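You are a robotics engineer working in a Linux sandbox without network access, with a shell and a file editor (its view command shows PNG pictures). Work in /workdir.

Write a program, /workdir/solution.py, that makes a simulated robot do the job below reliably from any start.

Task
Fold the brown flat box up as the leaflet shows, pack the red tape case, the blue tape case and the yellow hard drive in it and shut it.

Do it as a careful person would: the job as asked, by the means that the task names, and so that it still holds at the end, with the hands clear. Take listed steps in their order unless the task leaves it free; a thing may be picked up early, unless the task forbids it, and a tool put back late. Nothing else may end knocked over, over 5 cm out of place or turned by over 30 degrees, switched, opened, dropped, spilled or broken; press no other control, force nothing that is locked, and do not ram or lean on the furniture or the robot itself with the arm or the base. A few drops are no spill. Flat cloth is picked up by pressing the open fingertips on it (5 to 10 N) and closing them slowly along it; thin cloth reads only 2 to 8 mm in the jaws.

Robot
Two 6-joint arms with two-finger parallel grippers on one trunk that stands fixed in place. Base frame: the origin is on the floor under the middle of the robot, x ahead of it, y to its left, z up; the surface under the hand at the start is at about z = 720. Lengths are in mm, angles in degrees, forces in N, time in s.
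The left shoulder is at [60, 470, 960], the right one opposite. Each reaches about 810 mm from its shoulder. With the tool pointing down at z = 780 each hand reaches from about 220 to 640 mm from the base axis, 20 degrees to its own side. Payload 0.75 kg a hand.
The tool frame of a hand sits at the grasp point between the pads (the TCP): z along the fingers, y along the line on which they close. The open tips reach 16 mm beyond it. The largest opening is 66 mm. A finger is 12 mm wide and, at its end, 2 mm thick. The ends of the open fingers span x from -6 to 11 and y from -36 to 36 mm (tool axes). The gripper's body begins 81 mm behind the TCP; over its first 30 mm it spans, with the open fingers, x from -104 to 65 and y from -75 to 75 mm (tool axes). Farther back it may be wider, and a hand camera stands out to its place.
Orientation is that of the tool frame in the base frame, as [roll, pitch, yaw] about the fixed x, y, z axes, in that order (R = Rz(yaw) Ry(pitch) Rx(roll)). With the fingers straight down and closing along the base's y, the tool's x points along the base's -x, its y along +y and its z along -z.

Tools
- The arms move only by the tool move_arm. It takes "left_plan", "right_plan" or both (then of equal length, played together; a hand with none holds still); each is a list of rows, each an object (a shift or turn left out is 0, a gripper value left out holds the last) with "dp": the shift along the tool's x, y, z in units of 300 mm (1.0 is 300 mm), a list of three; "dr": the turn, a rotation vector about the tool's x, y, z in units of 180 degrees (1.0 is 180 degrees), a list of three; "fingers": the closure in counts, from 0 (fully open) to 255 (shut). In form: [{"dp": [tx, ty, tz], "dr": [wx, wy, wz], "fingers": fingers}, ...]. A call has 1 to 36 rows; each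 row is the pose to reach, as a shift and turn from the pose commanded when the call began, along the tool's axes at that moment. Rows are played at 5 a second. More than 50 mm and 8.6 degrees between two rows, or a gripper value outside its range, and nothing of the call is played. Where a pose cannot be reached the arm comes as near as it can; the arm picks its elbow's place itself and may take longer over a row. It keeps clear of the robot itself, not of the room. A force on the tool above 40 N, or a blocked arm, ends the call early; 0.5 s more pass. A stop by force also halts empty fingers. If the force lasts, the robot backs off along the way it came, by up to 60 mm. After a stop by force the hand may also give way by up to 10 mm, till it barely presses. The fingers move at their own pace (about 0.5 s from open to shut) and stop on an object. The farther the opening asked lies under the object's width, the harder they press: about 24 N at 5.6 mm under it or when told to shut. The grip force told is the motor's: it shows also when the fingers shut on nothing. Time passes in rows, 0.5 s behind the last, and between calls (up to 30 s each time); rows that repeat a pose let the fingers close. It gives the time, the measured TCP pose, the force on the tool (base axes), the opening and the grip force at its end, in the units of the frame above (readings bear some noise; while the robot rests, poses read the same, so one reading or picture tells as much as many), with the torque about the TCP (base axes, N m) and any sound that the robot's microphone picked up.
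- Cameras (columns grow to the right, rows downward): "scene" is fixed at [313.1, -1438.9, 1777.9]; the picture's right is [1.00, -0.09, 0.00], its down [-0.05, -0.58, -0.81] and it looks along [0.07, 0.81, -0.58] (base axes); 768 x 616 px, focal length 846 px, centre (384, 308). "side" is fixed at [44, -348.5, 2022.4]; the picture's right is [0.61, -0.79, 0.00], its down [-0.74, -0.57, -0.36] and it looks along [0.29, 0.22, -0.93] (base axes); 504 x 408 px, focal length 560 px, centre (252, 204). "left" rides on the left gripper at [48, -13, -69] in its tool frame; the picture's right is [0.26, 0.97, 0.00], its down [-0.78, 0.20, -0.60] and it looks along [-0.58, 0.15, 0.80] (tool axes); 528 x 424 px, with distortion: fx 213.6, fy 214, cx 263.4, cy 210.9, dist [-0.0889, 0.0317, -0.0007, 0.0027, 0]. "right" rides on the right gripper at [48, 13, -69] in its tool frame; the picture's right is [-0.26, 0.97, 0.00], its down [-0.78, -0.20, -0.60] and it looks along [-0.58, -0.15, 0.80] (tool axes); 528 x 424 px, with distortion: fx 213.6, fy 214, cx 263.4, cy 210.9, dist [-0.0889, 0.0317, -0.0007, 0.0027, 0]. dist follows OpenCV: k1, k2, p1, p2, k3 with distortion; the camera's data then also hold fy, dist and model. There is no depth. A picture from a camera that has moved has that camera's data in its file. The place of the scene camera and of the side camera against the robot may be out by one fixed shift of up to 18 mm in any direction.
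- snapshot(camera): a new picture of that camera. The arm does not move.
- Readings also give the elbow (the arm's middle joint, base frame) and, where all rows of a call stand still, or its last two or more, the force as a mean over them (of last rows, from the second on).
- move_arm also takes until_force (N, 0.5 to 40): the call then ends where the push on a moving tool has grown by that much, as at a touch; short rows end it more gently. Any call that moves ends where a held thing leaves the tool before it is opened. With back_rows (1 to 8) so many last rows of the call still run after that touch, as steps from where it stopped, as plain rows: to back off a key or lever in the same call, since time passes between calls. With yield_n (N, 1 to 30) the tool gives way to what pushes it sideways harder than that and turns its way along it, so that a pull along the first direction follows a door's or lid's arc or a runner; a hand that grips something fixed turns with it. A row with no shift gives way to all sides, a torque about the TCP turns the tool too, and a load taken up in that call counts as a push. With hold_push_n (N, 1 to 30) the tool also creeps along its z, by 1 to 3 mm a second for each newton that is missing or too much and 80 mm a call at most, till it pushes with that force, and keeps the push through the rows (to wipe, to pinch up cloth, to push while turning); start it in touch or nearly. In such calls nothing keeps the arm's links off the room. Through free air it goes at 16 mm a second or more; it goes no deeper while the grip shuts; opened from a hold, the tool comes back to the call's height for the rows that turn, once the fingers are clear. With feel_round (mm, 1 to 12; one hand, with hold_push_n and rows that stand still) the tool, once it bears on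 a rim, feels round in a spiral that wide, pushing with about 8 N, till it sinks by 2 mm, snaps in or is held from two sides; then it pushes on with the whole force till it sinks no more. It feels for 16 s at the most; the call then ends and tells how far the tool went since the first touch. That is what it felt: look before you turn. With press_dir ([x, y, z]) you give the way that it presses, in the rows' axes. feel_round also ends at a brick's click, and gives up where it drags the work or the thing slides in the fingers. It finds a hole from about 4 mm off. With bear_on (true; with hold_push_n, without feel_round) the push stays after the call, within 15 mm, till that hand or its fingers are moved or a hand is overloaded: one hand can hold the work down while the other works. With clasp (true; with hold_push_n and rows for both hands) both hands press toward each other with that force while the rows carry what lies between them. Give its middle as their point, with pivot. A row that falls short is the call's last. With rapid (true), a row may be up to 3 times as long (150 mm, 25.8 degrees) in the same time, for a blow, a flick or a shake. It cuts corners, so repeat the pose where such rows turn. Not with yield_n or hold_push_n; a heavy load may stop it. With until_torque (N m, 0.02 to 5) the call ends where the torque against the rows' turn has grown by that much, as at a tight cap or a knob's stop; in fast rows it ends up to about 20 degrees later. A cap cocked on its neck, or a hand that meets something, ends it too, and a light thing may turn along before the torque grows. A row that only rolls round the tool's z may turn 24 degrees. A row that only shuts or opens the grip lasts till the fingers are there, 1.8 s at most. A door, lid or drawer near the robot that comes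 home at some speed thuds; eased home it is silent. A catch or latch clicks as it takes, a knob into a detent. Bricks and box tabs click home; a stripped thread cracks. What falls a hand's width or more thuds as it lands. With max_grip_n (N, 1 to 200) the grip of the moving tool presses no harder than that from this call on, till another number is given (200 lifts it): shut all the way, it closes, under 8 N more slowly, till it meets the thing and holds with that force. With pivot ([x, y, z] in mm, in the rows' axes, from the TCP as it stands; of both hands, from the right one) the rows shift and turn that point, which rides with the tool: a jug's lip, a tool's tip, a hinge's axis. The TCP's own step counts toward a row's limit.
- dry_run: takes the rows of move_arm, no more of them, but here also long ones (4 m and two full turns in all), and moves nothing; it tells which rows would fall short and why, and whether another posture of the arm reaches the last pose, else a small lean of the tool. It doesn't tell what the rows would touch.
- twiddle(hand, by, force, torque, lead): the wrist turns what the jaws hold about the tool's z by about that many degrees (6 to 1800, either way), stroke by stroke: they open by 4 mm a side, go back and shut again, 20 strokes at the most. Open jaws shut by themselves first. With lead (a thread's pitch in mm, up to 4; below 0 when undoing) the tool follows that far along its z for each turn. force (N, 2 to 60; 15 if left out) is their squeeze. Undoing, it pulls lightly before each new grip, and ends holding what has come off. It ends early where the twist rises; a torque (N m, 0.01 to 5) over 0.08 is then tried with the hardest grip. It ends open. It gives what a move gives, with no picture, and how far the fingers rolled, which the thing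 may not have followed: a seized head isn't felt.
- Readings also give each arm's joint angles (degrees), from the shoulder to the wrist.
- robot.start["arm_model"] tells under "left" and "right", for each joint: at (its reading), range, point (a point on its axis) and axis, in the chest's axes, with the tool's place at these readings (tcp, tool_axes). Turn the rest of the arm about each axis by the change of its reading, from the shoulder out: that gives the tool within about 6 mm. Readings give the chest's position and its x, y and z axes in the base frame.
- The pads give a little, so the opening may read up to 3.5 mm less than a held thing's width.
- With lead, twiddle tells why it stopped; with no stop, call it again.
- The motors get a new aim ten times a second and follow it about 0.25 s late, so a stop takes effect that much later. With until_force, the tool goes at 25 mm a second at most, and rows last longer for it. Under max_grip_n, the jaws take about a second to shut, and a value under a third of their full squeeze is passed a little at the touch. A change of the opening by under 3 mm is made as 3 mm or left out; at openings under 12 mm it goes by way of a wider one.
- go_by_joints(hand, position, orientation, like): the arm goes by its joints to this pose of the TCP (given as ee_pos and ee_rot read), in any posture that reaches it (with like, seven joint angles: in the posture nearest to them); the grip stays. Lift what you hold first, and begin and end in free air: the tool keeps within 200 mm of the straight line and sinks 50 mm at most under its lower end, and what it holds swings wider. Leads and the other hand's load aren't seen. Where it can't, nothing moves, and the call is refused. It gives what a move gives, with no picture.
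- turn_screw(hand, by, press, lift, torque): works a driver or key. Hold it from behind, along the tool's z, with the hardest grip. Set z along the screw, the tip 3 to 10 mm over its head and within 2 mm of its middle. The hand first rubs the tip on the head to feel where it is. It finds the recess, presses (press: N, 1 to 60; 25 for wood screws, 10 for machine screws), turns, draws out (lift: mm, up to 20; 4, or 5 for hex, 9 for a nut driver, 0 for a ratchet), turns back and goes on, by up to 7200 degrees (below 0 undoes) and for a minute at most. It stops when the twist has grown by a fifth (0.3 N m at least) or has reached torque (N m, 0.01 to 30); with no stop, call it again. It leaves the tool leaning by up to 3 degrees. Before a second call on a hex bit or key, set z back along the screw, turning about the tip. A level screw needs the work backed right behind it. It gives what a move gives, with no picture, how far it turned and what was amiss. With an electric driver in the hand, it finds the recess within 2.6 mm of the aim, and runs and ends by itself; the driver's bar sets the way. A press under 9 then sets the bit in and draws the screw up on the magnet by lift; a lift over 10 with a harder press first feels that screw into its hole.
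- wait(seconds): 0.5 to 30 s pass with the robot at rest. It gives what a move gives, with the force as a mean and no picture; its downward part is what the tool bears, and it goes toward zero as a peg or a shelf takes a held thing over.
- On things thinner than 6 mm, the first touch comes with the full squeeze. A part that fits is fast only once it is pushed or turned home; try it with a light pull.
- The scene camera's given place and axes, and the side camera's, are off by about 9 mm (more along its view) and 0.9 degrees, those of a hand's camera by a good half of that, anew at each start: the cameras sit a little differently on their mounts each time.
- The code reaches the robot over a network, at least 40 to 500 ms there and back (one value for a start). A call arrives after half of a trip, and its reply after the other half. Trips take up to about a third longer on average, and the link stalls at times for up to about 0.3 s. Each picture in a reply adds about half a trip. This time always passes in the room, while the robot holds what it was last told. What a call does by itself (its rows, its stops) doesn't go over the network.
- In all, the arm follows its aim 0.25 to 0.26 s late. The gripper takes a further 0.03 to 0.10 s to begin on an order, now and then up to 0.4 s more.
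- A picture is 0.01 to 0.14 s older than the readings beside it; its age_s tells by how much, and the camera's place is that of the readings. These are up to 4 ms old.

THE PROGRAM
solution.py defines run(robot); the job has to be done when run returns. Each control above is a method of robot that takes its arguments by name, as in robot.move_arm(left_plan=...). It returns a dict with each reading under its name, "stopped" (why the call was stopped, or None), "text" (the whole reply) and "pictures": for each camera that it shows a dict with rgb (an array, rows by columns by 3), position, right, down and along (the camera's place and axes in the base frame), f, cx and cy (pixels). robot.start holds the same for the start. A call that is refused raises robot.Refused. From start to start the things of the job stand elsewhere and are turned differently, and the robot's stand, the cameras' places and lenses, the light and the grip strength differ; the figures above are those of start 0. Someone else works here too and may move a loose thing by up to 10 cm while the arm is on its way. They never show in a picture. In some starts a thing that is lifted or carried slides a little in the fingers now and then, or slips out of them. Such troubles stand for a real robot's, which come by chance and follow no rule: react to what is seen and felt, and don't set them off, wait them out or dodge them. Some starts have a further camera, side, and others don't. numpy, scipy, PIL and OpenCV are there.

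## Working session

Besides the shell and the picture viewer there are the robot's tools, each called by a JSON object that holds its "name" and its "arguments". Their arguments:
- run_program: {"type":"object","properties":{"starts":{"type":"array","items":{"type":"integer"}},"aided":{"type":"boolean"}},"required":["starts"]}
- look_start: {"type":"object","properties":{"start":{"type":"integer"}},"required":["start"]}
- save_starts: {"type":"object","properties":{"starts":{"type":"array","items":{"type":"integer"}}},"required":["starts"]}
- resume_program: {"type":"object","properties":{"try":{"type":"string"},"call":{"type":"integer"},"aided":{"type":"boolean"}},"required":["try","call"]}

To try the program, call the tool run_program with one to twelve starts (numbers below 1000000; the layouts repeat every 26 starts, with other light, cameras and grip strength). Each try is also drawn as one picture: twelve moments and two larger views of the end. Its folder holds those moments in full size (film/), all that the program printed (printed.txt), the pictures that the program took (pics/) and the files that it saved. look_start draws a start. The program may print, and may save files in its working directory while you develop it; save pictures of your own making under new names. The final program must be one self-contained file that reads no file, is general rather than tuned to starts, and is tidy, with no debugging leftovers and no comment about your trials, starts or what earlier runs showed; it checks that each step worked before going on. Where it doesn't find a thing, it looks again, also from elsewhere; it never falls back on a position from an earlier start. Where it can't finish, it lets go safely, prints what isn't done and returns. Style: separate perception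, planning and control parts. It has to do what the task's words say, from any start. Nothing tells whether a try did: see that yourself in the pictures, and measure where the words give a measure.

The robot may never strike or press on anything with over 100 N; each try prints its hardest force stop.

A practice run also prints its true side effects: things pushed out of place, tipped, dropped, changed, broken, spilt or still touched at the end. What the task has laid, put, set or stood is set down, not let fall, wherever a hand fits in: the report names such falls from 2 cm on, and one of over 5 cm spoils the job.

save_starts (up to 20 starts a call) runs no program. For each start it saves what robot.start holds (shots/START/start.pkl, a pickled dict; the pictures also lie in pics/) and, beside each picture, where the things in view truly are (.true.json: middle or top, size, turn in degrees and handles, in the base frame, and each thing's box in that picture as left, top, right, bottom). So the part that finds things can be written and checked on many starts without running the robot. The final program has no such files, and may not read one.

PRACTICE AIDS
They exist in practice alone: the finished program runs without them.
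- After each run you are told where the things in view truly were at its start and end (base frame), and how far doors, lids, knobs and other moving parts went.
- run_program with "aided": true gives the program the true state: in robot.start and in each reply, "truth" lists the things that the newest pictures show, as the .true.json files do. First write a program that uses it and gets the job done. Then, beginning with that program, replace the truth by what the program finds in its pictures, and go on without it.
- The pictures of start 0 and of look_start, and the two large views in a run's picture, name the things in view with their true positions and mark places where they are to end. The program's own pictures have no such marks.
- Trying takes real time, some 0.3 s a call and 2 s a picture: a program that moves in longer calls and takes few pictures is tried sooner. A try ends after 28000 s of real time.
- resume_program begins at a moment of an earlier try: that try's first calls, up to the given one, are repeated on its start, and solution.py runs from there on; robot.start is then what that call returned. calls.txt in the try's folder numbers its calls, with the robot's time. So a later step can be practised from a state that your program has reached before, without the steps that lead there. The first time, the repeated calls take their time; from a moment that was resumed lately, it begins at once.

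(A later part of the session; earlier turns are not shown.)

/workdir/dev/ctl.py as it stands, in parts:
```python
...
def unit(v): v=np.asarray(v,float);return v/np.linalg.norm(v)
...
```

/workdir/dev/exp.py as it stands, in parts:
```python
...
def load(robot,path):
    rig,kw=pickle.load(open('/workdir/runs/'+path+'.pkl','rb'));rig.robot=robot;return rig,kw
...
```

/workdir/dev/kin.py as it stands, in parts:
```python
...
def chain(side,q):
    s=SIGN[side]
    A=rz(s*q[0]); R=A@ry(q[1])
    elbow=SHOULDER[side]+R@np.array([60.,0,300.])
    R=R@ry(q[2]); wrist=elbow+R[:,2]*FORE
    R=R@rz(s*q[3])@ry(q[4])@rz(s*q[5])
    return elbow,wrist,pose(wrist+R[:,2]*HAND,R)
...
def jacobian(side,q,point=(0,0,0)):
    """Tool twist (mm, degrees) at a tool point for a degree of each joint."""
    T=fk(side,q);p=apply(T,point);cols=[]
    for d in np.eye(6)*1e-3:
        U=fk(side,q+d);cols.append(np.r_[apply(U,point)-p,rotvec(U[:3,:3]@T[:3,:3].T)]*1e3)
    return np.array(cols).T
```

```bash
cd /workdir/dev; cat > t_sag.py <<'E'
from exp import *
np.set_printoptions(precision=2,suppress=True,linewidth=200)
rig,kw=pickle.load(open('/workdir/runs/017_start17/sideL.pkl','rb'))
for side in ('left','right'):
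    prev=None;print(side)
    for n,L in rig.log:
        qc,q,F,tq=L[side]
        if prev is not None and np.abs(qc-prev[0]).max()>.05:
            T=fk(side,q);e,w,_=chain(side,q);r=np.linalg.norm((w-SHOULDER[side])[:2]);re=np.linalg.norm((e-SHOULDER[side])[:2])
            if T[2,3]>775: print(n,'wr %3.0f el %3.0f'%(r,re),'dq',np.round(q-prev[1],0),'err',q-qc,'F',F.round(0))
        prev=(qc,q)
E
python3 t_sag.py
```

```text
left
2 wr 314 el  81 dq [ 26.  -2.  39.  49. -62. -72.] err [-0.3   1.94 -0.2   0.27  0.39 -0.29] F [ 4. -2. -0.]
4 wr 506 el 226 dq [  3.  32. -50. -22.  24.  34.] err [-0.23  0.31  0.99  0.24 -0.01 -0.49] F [-4.  5. -1.]
6 wr 444 el 167 dq [ 23. -15.  16. -50.  -3.  51.] err [-0.2   2.65 -0.5   0.67  0.53 -0.29] F [ 3. -6. -1.]
8 wr 578 el 280 dq [ -9.  33. -61.  30.  46.   7.] err [ 0.19  0.83  0.22 -0.14  0.25 -0.24] F [-6.  9. -2.]
10 wr 430 el 181 dq [-31. -30.  70.  54. -41.  13.] err [ 0.23  2.39 -0.22 -0.5   0.12 -0.17] F [ 4. -3. -0.]
12 wr 531 el 235 dq [ 13.  14. -38. -30.  15.  41.] err [-0.15  0.29  1.08  0.06 -0.3  -0.19] F [-7.  4. -0.]
14 wr 443 el 169 dq [ 21. -17.  31. -14. -38.  25.] err [-0.13  2.5  -0.35 -0.2   0.68  0.22] F [ 4. -5. -0.]
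16 wr 246 el  48 dq [-45. -43.  29. -17.  48. -98.] err [ 0.26  1.29 -0.22  0.17 -0.19  0.4 ] F [ 2. -1.  1.]
right
19 wr 393 el 112 dq [ 11.  31. -21.   3. -17. -79.] err [-0.18  0.    0.86 -0.25  0.27  0.34] F [-4. -2. -0.]
21 wr 249 el  25 dq [-11. -17.  38.  46. -16.  23.] err [ 0.32  1.54 -0.08 -0.56 -0.05 -0.07] F [ 4.  2. -1.]
23 wr 541 el 244 dq [ 29.  48. -81. -58.  48.  10.] err [-0.19  0.37  0.66  0.2  -0.13 -0.38] F [-6. -6. -0.]
25 wr 349 el 108 dq [ 12. -32.  60. -20. -36.  48.] err [-0.26  2.13 -0.37  0.53  0.43 -0.46] F [ 2.  4. -1.]
27 wr 311 el  99 dq [-16.  -2.  10. 106. -34.  40.] err [ 0.16  1.95  0.05  0.18  0.07 -0.53] F [ 4.  3. -2.]
29 wr 436 el 176 dq [-27.  16. -31. -33.  48.  21.] err [ 0.09  0.2   0.86  0.32 -0.4  -0.3 ] F [-5. -0.  1.]
31 wr 527 el 235 dq [ 51.  15. -32. -71.  10.  66.] err [-0.18  0.32  0.69  0.52 -0.05 -0.15] F [-4. -7. -1.]
33 wr 247 el  47 dq [ -48.  -59.   57.   23.   -2. -132.] err [ 0.35  1.57 -0.24 -0.23  0.26  0.29] F [3. 2. 2.]
36 wr 444 el 195 dq [ 45.  48. -26.   0. -22. -47.] err [-0.25 -0.03  0.97 -0.01  0.11  0.25] F [-2. -4.  1.]
37 wr 443 el 210 dq [ 1.  4.  1. -3. -7.  3.] err [-0.22  0.16 -0.05  0.58  0.23 -0.32] F [1. 0. 1.]
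46 wr 476 el 229 dq [-0. -5. -0. -0.  5.  1.] err [ 0.14  2.6   0.89  0.19 -0.52 -0.23] F [ 1.  0. -3.]
48 wr 454 el 217 dq [  4.  -3.   6. -11. -11.  11.] err [-0.22  2.62 -0.26  0.47  0.45 -0.58] F [ 3.  5. -3.]
58 wr 447 el 203 dq [-0. -5. -1.  1.  6. -2.] err [-0.05  2.6   0.74  0.11 -0.27 -0.1 ] F [-0.  0. -2.]
60 wr 470 el 225 dq [-5.  6. -6.  8.  4. -9.] err [ 0.24 -0.05  1.13 -0.36 -0.53  0.18] F [-3. -4.  1.]
70 wr 562 el 284 dq [-0. -5.  1.  0.  4.  1.] err [ 0.15  3.05  0.14 -0.36 -0.45 -0.31] F [ 3.  4. -3.]
72 wr 536 el 256 dq [  3. -12.  10. -24. -25.  49.] err [-0.14  2.94 -0.08  0.15  0.22 -0.3 ] F [ 5.  6. -1.]
78 wr 492 el 234 dq [-0. -7. -0. -0.  8. -0.] err [ 0.04  2.6   1.05  0.07 -0.52 -0.3 ] F [-1.  0. -2.]
80 wr 560 el 270 dq [-12.  12. -28.   0.  15. -57.] err [ 0.11  0.15  1.28 -0.17 -0.64  0.08] F [-6. -5.  1.]
81 wr 564 el 279 dq [-0.  4. -1.  2. -1. -1.] err [ 0.19  0.13  0.98 -0.37  0.05  0.03] F [-5. -4.  2.]
91 wr 518 el 254 dq [ 0. -5. -1.  1.  5. -1.] err [ 0.11  3.03  0.55 -0.17  0.07  0.23] F [-0. -1. -3.]
93 wr 564 el 279 dq [ -4.  10. -20.  10.  19. -10.] err [ 0.19  0.06  1.35 -0.35 -0.68  0.03] F [-6. -4.  0.]
104 wr 577 el 284 dq [ 0. -3. -2. -0.  6.  1.] err [ 0.06  3.26  0.46  0.01  0.05 -0.21] F [-1.  0. -2.]
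106 wr 547 el 270 dq [  2.  -6.  16.  -4. -17.   2.] err [-0.26  3.07 -0.26  0.41  0.55 -0.39] F [ 6.  5. -2.]
113 wr 499 el 239 dq [ 0. -5. -0.  1.  5. -1.] err [-0.11  1.71  0.1   0.17  0.12 -0.29] F [-1. -0. -3.]
```

```bash
cd /workdir/dev; cat > t_sag.py <<'E'
from exp import *
np.set_printoptions(precision=3,suppress=True,linewidth=200)
rig,kw=pickle.load(open('/workdir/runs/017_start17/sideL.pkl','rb'))
D=[]
for side in ('left','right'):
    prev=None
    for n,L in rig.log:
        qc,q,F,tq=L[side]
        if prev is not None and np.abs(qc-prev[0]).max()>.05 and n!=110:
            T=fk(side,q);e,w,_=chain(side,q);u=unit(np.r_[(w-SHOULDER[side])[:2],0]);J=jacobian(side,q)
            tau=J[:3].T@F*np.degrees(1e-3)+J[3:].T@np.array(tq)
            D.append((n,T[2,3],(e-SHOULDER[side])@u,(w-e)@u,(T[:3,3]-w)@u,*(q-prev[1]),*(q-qc),*tau))
        prev=(qc,q)
D=np.array(D);dq,err,tau=D[:,5:11],D[:,11:17],D[:,17:23];free=D[:,1]>775
for j in range(6):
    X=np.c_[tau[:,j],np.ones(len(D)),D[:,2:5]/100];c=np.linalg.lstsq(X,err[:,j],rcond=None)[0]
    print(j,'err~tau,1,el,fore,hand',c,'K %.2f'%(1/c[0]),'rms %.2f'%(X@c-err[:,j]).std())
    X=np.c_[tau[:,j],np.ones(len(D)),D[:,2:5]/100,np.sign(dq[:,j]),np.sign(dq[:,j])*(D[:,2]+D[:,3])/100];c=np.linalg.lstsq(X,err[:,j],rcond=None)[0]
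    print('   +dir',c,'K %.2f'%(1/c[0]),'rms %.2f'%(X@c-err[:,j]).std())
for r in D[:,[0,1,6,12,18,7,13,19,9,15,21]][-48:]: print(' '.join('%6.2f'%v for v in r))
E
python3 t_sag.py
```

```text
0 err~tau,1,el,fore,hand [ 0.175  0.236 -0.064 -0.035 -0.136] K 5.72 rms 0.17
   +dir [ 0.153  0.172 -0.008 -0.062 -0.055 -0.449  0.073] K 6.55 rms 0.14
1 err~tau,1,el,fore,hand [ 0.262  1.699 -0.088 -0.074 -0.044] K 3.81 rms 1.06
   +dir [ 0.278  1.263  0.196 -0.146 -0.407 -1.06   0.052] K 3.59 rms 0.74
2 err~tau,1,el,fore,hand [ 0.207 -0.382  0.099  0.187 -0.058] K 4.84 rms 0.28
   +dir [ 0.196 -0.143  0.019  0.172 -0.026 -0.544  0.095] K 5.11 rms 0.27
3 err~tau,1,el,fore,hand [ 0.49   0.046 -0.011 -0.009  0.024] K 2.04 rms 0.26
   +dir [ 0.625  0.016 -0.012  0.004  0.055 -0.349  0.046] K 1.60 rms 0.23
4 err~tau,1,el,fore,hand [ 0.017  0.64  -0.002 -0.221  0.106] K 59.46 rms 0.34
   +dir [ 0.048  0.182  0.002 -0.056 -0.014 -0.282  0.021] K 20.76 rms 0.31
5 err~tau,1,el,fore,hand [ 0.887  0.29  -0.028 -0.102 -0.099] K 1.13 rms 0.23
   +dir [ 1.022  0.357 -0.004 -0.15  -0.052 -0.32   0.052] K 0.98 rms 0.22
 58.00 816.20  -5.07   2.60   0.64  -0.82   0.74   0.30   6.41  -0.27  -0.09
 60.00 794.60   5.65  -0.05   0.21  -6.13   1.13   1.55   3.60  -0.53   0.95
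 61.00 748.70   5.71   0.11  -0.93  -0.26   0.06  -0.72  -5.66   0.11  -0.12
 62.00 745.30   0.31   0.28  -0.73   0.21   0.04  -0.67  -0.12  -0.41  -0.23
 63.00 744.80   0.04   2.26   0.03   0.04   0.08  -1.26   0.24  -0.40  -0.89
 64.00 745.20  -0.05   2.42   0.66  -0.01   0.07  -0.16   0.47   0.07  -0.40
 65.00 738.90   0.81   0.21  -1.29  -0.10   0.37   0.48  -1.30   0.32   0.80
 66.00 738.70   0.03  -1.55  -9.57  -0.00  -0.88  -4.93  -0.06   0.27  -0.34
 67.00 744.80  12.83  -0.60  -9.13 -24.75  -0.05  -3.07  29.63   1.02   2.15
 68.00 745.90   6.93   1.38  -5.37 -10.85  -0.76  -4.43  12.64   0.51  -1.40
 69.00 752.60  -0.95   2.77  -0.17   0.76  -0.05  -1.39   0.87  -0.37  -1.38
 70.00 794.40  -4.60   3.05   0.32   0.78   0.14  -0.98   3.83  -0.45  -1.21
 72.00 823.40 -11.73   2.94  -0.16  10.09  -0.08  -1.78 -25.11   0.22  -1.39
 73.00 747.00   6.95   0.02  -0.42   2.39   0.58  -0.32 -10.04  -0.20  -0.03
 74.00 738.70   1.06   0.18  -0.46  -0.36   0.52   1.84  -0.11   0.49   1.72
 75.00 738.50  -0.08  -1.81 -12.95   0.22  -0.63  -6.30  -0.33   0.17   0.04
 76.00 738.90  -7.46   0.07  -7.96  15.44  -1.16  -6.44  -7.59   0.09  -1.85
 77.00 741.00  -0.03   2.05   1.00  -0.45   0.62   0.92  -0.32   0.29   0.33
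 78.00 804.40  -7.26   2.60   1.09  -0.21   1.05   0.62   8.07  -0.52  -0.03
 80.00 827.00  12.09   0.15   0.49 -27.86   1.28   1.77  15.45  -0.64   1.39
 81.00 792.00   3.99   0.13   0.31  -0.84   0.98   1.51  -0.82   0.05   1.36
 82.00 742.40   4.86   0.41   0.10   0.36   0.57   1.31  -4.61   0.39   1.24
 83.00 741.90   0.05   2.26   1.21  -0.02   0.89   0.66  -0.74  -0.19   0.08
 84.00 744.40  -0.05   2.43   1.39  -0.42   0.61   1.15   0.60  -0.15   0.39
 85.00 737.20   0.86   0.39   0.25  -0.26   0.41   1.35  -0.69   0.30   1.19
 86.00 736.90  -0.16  -1.48 -13.06   0.38  -0.85  -7.84  -0.42  -0.05  -1.12
 88.00 744.10 -15.82   0.07  -4.37  40.03   0.01  -3.38 -39.83  -0.11  -0.30
 89.00 739.90   5.97  -0.30  -1.95 -19.15   0.78   0.91  17.95  -0.19   1.21
 90.00 751.50  -1.03   2.84   0.91  -0.49   0.68   0.47   1.29  -0.04  -0.03
 91.00 795.40  -4.58   3.03   1.73  -0.56   0.55   1.10   5.22   0.07   0.14
 93.00 793.10   9.68   0.06   0.98 -19.71   1.35   2.04  18.64  -0.68   1.45
 94.00 745.10   4.95   0.48   0.55  -0.16   0.26   1.36  -4.18   0.58   1.10
 95.00 744.50   0.03   2.32   0.59   0.05   0.23   0.00  -0.71   0.23  -0.23
 96.00 744.60  -0.07   2.52   0.82   0.12   0.35   0.48   0.42  -0.10   0.02
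 97.00 748.10   0.07   2.78   1.14  -0.86  -0.03   1.12   0.59   0.49   0.48
 98.00 742.90   0.49   0.14  -0.73   0.08   0.23  -0.67  -1.55   0.08  -0.24
100.00 766.10  -6.78   2.86  -0.01   9.15   0.25  -1.79  -0.79  -0.03  -1.48
101.00 756.10 -11.87   2.52   0.57  36.05   0.17  -1.01 -35.83   0.05  -0.62
102.00 769.60  18.72   0.23   1.09 -50.27   1.10   2.18  49.56  -0.41   1.62
103.00 770.40  -0.09   1.59   1.27   0.03   1.15   1.49   0.19  -0.43   0.79
104.00 809.90  -2.72   3.26   0.77  -2.36   0.46   0.41   5.77   0.05  -0.07
106.00 787.90  -6.05   3.07  -0.11  16.01  -0.26  -1.81 -16.85   0.55  -1.53
107.00 747.60   3.81   0.15  -0.30   0.83   0.31   0.18  -5.34   0.33   0.35
108.00 738.70   0.95   0.21  -0.55  -0.04   0.61   1.51  -0.77   0.34   1.58
109.00 738.50  -0.04  -1.91 -13.16   0.12  -0.91  -6.97  -0.14   0.21  -0.16
111.00 752.90  -9.15  -1.82  -4.44  16.72  -0.46  -1.57 -15.91   0.18   0.35
112.00 761.40  -0.94   1.68   0.64  -0.12  -0.01  -0.44   1.30   0.29  -0.53
113.00 805.90  -4.97   1.71   1.58  -0.24   0.10   1.09   5.12   0.12   0.15
```

```bash
cd /workdir; wc -l dev/*.py; ls runs
```

```text
   52 dev/box.py
   63 dev/calib.py
   19 dev/cam.py
   27 dev/clear.py
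  101 dev/ctl.py
   11 dev/e1.py
   31 dev/e2.py
   26 dev/e3.py
   44 dev/e4.py
   32 dev/e5.py
   23 dev/e6.py
  117 dev/emu.py
   75 dev/exp.py
   66 dev/fit0.py
   36 dev/fit1.py
   16 dev/fit2.py
   15 dev/fit3.py
   30 dev/fit4.py
   61 dev/kin.py
   15 dev/layouts.py
   55 dev/see.py
   49 dev/skills.py
   15 dev/t_find.py
   24 dev/t_leaf.py
   12 dev/t_ortho.py
   20 dev/t_sag.py
 1035 total
003_start20
004_start20
005_start20
006_start20
007_start17
008_start17
009_start17
010_start17
011_start17
012_start17
013_start17
014_start17
015_start17
016_start17
017_start17
```

```bash
cd /workdir/dev; cat kin.py cam.py box.py clear.py
```

```text
import numpy as np
from scipy.spatial.transform import Rotation as Rot
SIGN={'right':1.0,'left':-1.0}
SHOULDER={'right':np.array([60.,-470.,960.]),'left':np.array([60.,470.,960.])}
UPPER=np.hypot(300.,60.); UPPER_BEND=np.arctan2(60.,300.); FORE=300.; HAND=199.8
LIMITS=np.array([[-175,175],[-104,70],[2,178],[-175,175],[-105,126],[-175,175]],float)
def rx(a):
    c,s=np.cos(np.radians(a)),np.sin(np.radians(a)); return np.array([[1,0,0],[0,c,-s],[0,s,c]])
def ry(a):
    c,s=np.cos(np.radians(a)),np.sin(np.radians(a)); return np.array([[c,0,s],[0,1,0],[-s,0,c]])
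def rz(a):
    c,s=np.cos(np.radians(a)),np.sin(np.radians(a)); return np.array([[c,-s,0],[s,c,0],[0,0,1]])
def pose(p=(0,0,0),R=None):
    T=np.eye(4); T[:3,3]=p
    if R is not None: T[:3,:3]=R
    return T
def inv(T):
    return pose(-T[:3,:3].T@T[:3,3],T[:3,:3].T)
def apply(T,P):
    return np.asarray(P,float)@T[:3,:3].T+T[:3,3]
def rotvec(R): return np.degrees(Rot.from_matrix(R).as_rotvec())
def from_rotvec(v): return Rot.from_rotvec(np.radians(v)).as_matrix()
def rpy(R): return Rot.from_matrix(R).as_euler('xyz',degrees=True)
def from_rpy(a): return Rot.from_euler('xyz',a,degrees=True).as_matrix()
def chain(side,q):
    s=SIGN[side]
    A=rz(s*q[0]); R=A@ry(q[1])
    elbow=SHOULDER[side]+R@np.array([60.,0,300.])
    R=R@ry(q[2]); wrist=elbow+R[:,2]*FORE
    R=R@rz(s*q[3])@ry(q[4])@rz(s*q[5])
    return elbow,wrist,pose(wrist+R[:,2]*HAND,R)
def fk(side,q): return chain(side,q)[2]
def wrap(a): return (a+180.)%360.-180.
def ik_all(side,T):
    s=SIGN[side]
    w=T[:3,3]-T[:3,2]*HAND-SHOULDER[side]
    az=np.degrees(np.arctan2(w[1],w[0])); r=np.hypot(w[0],w[1]); d=np.hypot(r,w[2])
    c=(d*d-UPPER**2-FORE**2)/(2*UPPER*FORE)
    if abs(c)>1: return []
    b=np.arccos(c)
    q2=np.degrees(np.arctan2(r,w[2])-np.arctan2(FORE*np.sin(b),UPPER+FORE*c)-UPPER_BEND)
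    q3=np.degrees(b+UPPER_BEND)
    M=(rz(az)@ry(q2+q3)).T@T[:3,:3]
    q5=np.degrees(np.arccos(np.clip(M[2,2],-1,1)))
    q4=np.degrees(np.arctan2(M[1,2],M[0,2])); q6=np.degrees(np.arctan2(M[2,1],-M[2,0]))
    return [np.array([s*az,q2,q3,s*q4,q5,s*q6]),np.array([s*az,q2,q3,s*wrap(q4+180),-q5,s*wrap(q6+180)])]
def ik(side,T,near=None):
    sols=ik_all(side,T)
    if not sols: return None
    if near is None: return sols[0]
    sols=[near+wrap(q-near) for q in sols]
    return min(sols,key=lambda q:np.abs(q-near).sum())
def joints(r,side):
    q=r[side+'_joint angles']; return np.array([q[0],q[1],q[3],q[4],q[5],q[6]],float)
def read_pose(r,side): return pose(r[side+'_ee_pos'],from_rpy(r[side+'_ee_rot']))
def jacobian(side,q,point=(0,0,0)):
    """Tool twist (mm, degrees) at a tool point for a degree of each joint."""
    T=fk(side,q);p=apply(T,point);cols=[]
    for d in np.eye(6)*1e-3:
        U=fk(side,q+d);cols.append(np.r_[apply(U,point)-p,rotvec(U[:3,:3]@T[:3,:3].T)]*1e3)
    return np.array(cols).T
from kin import *
import cv2
def cam_pose(p):
    R=np.array([p['right'],p['down'],p['along']],float).T
    u,_,vt=np.linalg.svd(R); return pose(p['position'],u@vt)
def project(p,T,P):
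    X=(np.asarray(P,float)-T[:3,3])@T[:3,:3]
    z=np.maximum(X[...,2],1e-3); x=X[...,0]/z; y=X[...,1]/z
    if 'dist' in p and p['dist'] is not None:
        k1,k2,p1,p2,k3=p['dist']; r2=x*x+y*y; r2c=np.minimum(r2,4.0)
        g=1+r2c*(k1+r2c*(k2+r2c*k3))
        x,y=x*g+2*p1*x*y+p2*(r2+2*x*x),y*g+p1*(r2+2*y*y)+2*p2*x*y
    return np.stack([p['f']*x+p['cx']-.5,p.get('fy',p['f'])*y+p['cy']-.5],-1),X[...,2]
def ortho(p,T,B,xr,yr,res,z):
    xs=np.arange(xr[0],xr[1],res); ys=np.arange(yr[0],yr[1],res)
    X,Y=np.meshgrid(xs,ys,indexing='ij')
    P=apply(B,np.stack([X,Y,np.full_like(X,z)],-1))
    uv,d=project(p,T,P)
    return cv2.remap(p['rgb'],uv[...,0].astype('f4'),uv[...,1].astype('f4'),cv2.INTER_CUBIC)
from cam import *
TABLE=720.0; CARD=3.0
def mirrored(half): return [(-x,y) for x,y in reversed(half)]
def symmetric(half): return half+mirrored(half)
_SIDE=[(101.5,-73.2),(145,-73.2),(145,73.2),(101.5,73.2)]
_FEAR=[(105,-73.2),(105,-128.7),(132.8,-128.7),(143.1,-109),(143.1,-73.2)]
_BEAR=[(105,73.2),(143.1,73.2),(143.1,104.7),(133.2,124.7),(105,124.7)]
_WING=[(97,125.5),(104.5,127.6),(111.2,131.8),(117.6,138.6),(123.3,147.1),(128.4,156),(132.6,165.6),(132.6,244.1),(97,257.8)]
# name: parent, point on the hinge, hinge axis, outline in the flat blank
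PANELS={
 'floor':(None,None,None,symmetric([(101.5,-76.5),(101.5,76.5)])),
 'front':('floor',(0,-76.5),(-1,0),symmetric([(102.8,-119.4),(102.8,-76.5)])),
 'top':('front',(0,-119.4),(-1,0),symmetric([(99.1,-126.3),(99.5,-119.4)])),
 'inner':('top',(0,-126.3),(-1,0),symmetric([(39.5,-167),(40,-169.9),(73,-169.9),(73.5,-167),(96.3,-167),(99.1,-126.3)])),
 'back':('floor',(0,76.5),(1,0),symmetric([(102.8,76.5),(102.8,119.6)])),
 'lid':('back',(0,119.6),(1,0),symmetric([(97,119.6),(97,263.2)])),
 'tuck':('lid',(0,262.5),(1,0),symmetric([(92.5,262.5),(81,299.2)])),
}
for _s,_n in((1,'R'),(-1,'L')):
    _m=(lambda o:o) if _s>0 else mirrored
    PANELS['side'+_n]=('floor',(_s*101.5,0),(0,-_s),_m(_SIDE))
    PANELS['fear'+_n]=('side'+_n,(0,-73.2),(-1,0),_m(_FEAR))
    PANELS['bear'+_n]=('side'+_n,(0,73.2),(1,0),_m(_BEAR))
    PANELS['wing'+_n]=('lid',(_s*97,0),(0,-_s),_m(_WING))
HINGES=[n for n in PANELS if n!='floor']
def hinge_turn(name,angle):
    _,point,axis,_=PANELS[name]
    p=np.array([point[0],point[1],CARD/2]);R=from_rotvec(np.array([axis[0],axis[1],0.])*angle)
    return pose(p-R@p,R)
def panel_frames(angles):
    F={'floor':np.eye(4)}
    for n in HINGES: F[n]=F[PANELS[n][0]]@hinge_turn(n,angles.get(n,0.))
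    return F
def box_pose(x,y,yaw): return pose([x,y,TABLE],rz(yaw))
def inside(poly,P):
    poly=np.asarray(poly,float);x,y=P[...,0],P[...,1];hit=np.zeros(x.shape,bool)
    for (x0,y0),(x1,y1) in zip(poly,np.roll(poly,-1,0)):
        if y0!=y1: hit^=((y0>y)!=(y1>y))&(x<x0+(y-y0)*(x1-x0)/(y1-y0))
    return hit
def on_blank(P): return np.any([inside(v[3],P) for v in PANELS.values()],0)
def blank_edge(step=6.):
    """Points on the flat blank's outline, with their outward normals."""
    P=[];N=[]
    for v in PANELS.values():
        poly=np.array(v[3],float)
        for a,b in zip(poly,np.roll(poly,-1,0)):
            L=np.linalg.norm(b-a)
            if L<7: continue
            n=int(round(L/step));d=(b-a)/L
            for t in (np.arange(n)+.5)/n: P.append(a+(b-a)*t);N.append([d[1],-d[0]])
    P,N=np.array(P),np.array(N);free=~on_blank(P+N)&~on_blank(P+7*N)
    return np.c_[P[free],np.full(free.sum(),CARD)],np.c_[N[free],np.zeros(free.sum())]
from box import *
def _grid(xs,ys,zs): return np.array([(x,y,z) for x in xs for y in ys for z in zs],float)
def finger_points(gap_mm):
    """Points on the skin of both fingers, in the tool frame."""
    P=[]
    for back in (0,4,9,15,22,30,40,52,66,88):
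        inner=.078*back;outer=min(1.6+.42*back,26.);lo,hi=np.interp(back,[0,66,72,88],[-3.5,-27,-19,-19]),np.interp(back,[0,66,72,88],[8.5,29,19,19])
        P+=[(x,s*(gap_mm/2+y),16-back) for x in (lo,(lo+hi)/2,hi) for y in (inner,outer) for s in (1,-1)]
    return np.array(P)
def body_points(side):
    """Points on the skin of the gripper's body and wrist, in the tool frame."""
    cam=np.array([52,13*SIGN[side],-76.])
    return np.vstack([_grid((-20,0,20),np.linspace(-75,75,7),(-73,-100)),_grid((-40,28),(-24,24),(-90,-135)),
        _grid((-65,-90,-105),(-23,0,23),(-100,-140)),_grid((-116,),(-23,23),(-112,-125)),_grid((-13,13),(-13,13),(-10,12))+cam,
        _grid((-28,28),(-28,28),(-165,-200,-225))])
BODY={k:body_points(k) for k in SIGN}
def arm_points(side,q,gap_mm):
    elbow,wrist,T=chain(side,q);t=np.linspace(0,1,7)[:,None]
    P=np.vstack([apply(T,finger_points(gap_mm)),apply(T,BODY[side]),elbow+(wrist-elbow)*t])
    return P,np.r_[np.zeros(len(P)-7),np.full(7,35.)]
def block_distance(P,T,half):
    d=np.abs((P-T[:3,3])@T[:3,:3])-half
    return np.linalg.norm(np.maximum(d,0),axis=-1)+np.minimum(d.max(-1),0)
STAND=(pose([-30,0,800]),np.array([212,660,32.]))
def reachable(side,T,margin=6.,near=None):
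    q=ik(side,T,near)
    return q if q is not None and (q>LIMITS[:,0]+margin).all() and (q<LIMITS[:,1]-margin).all() and q[2]>20 else None
```

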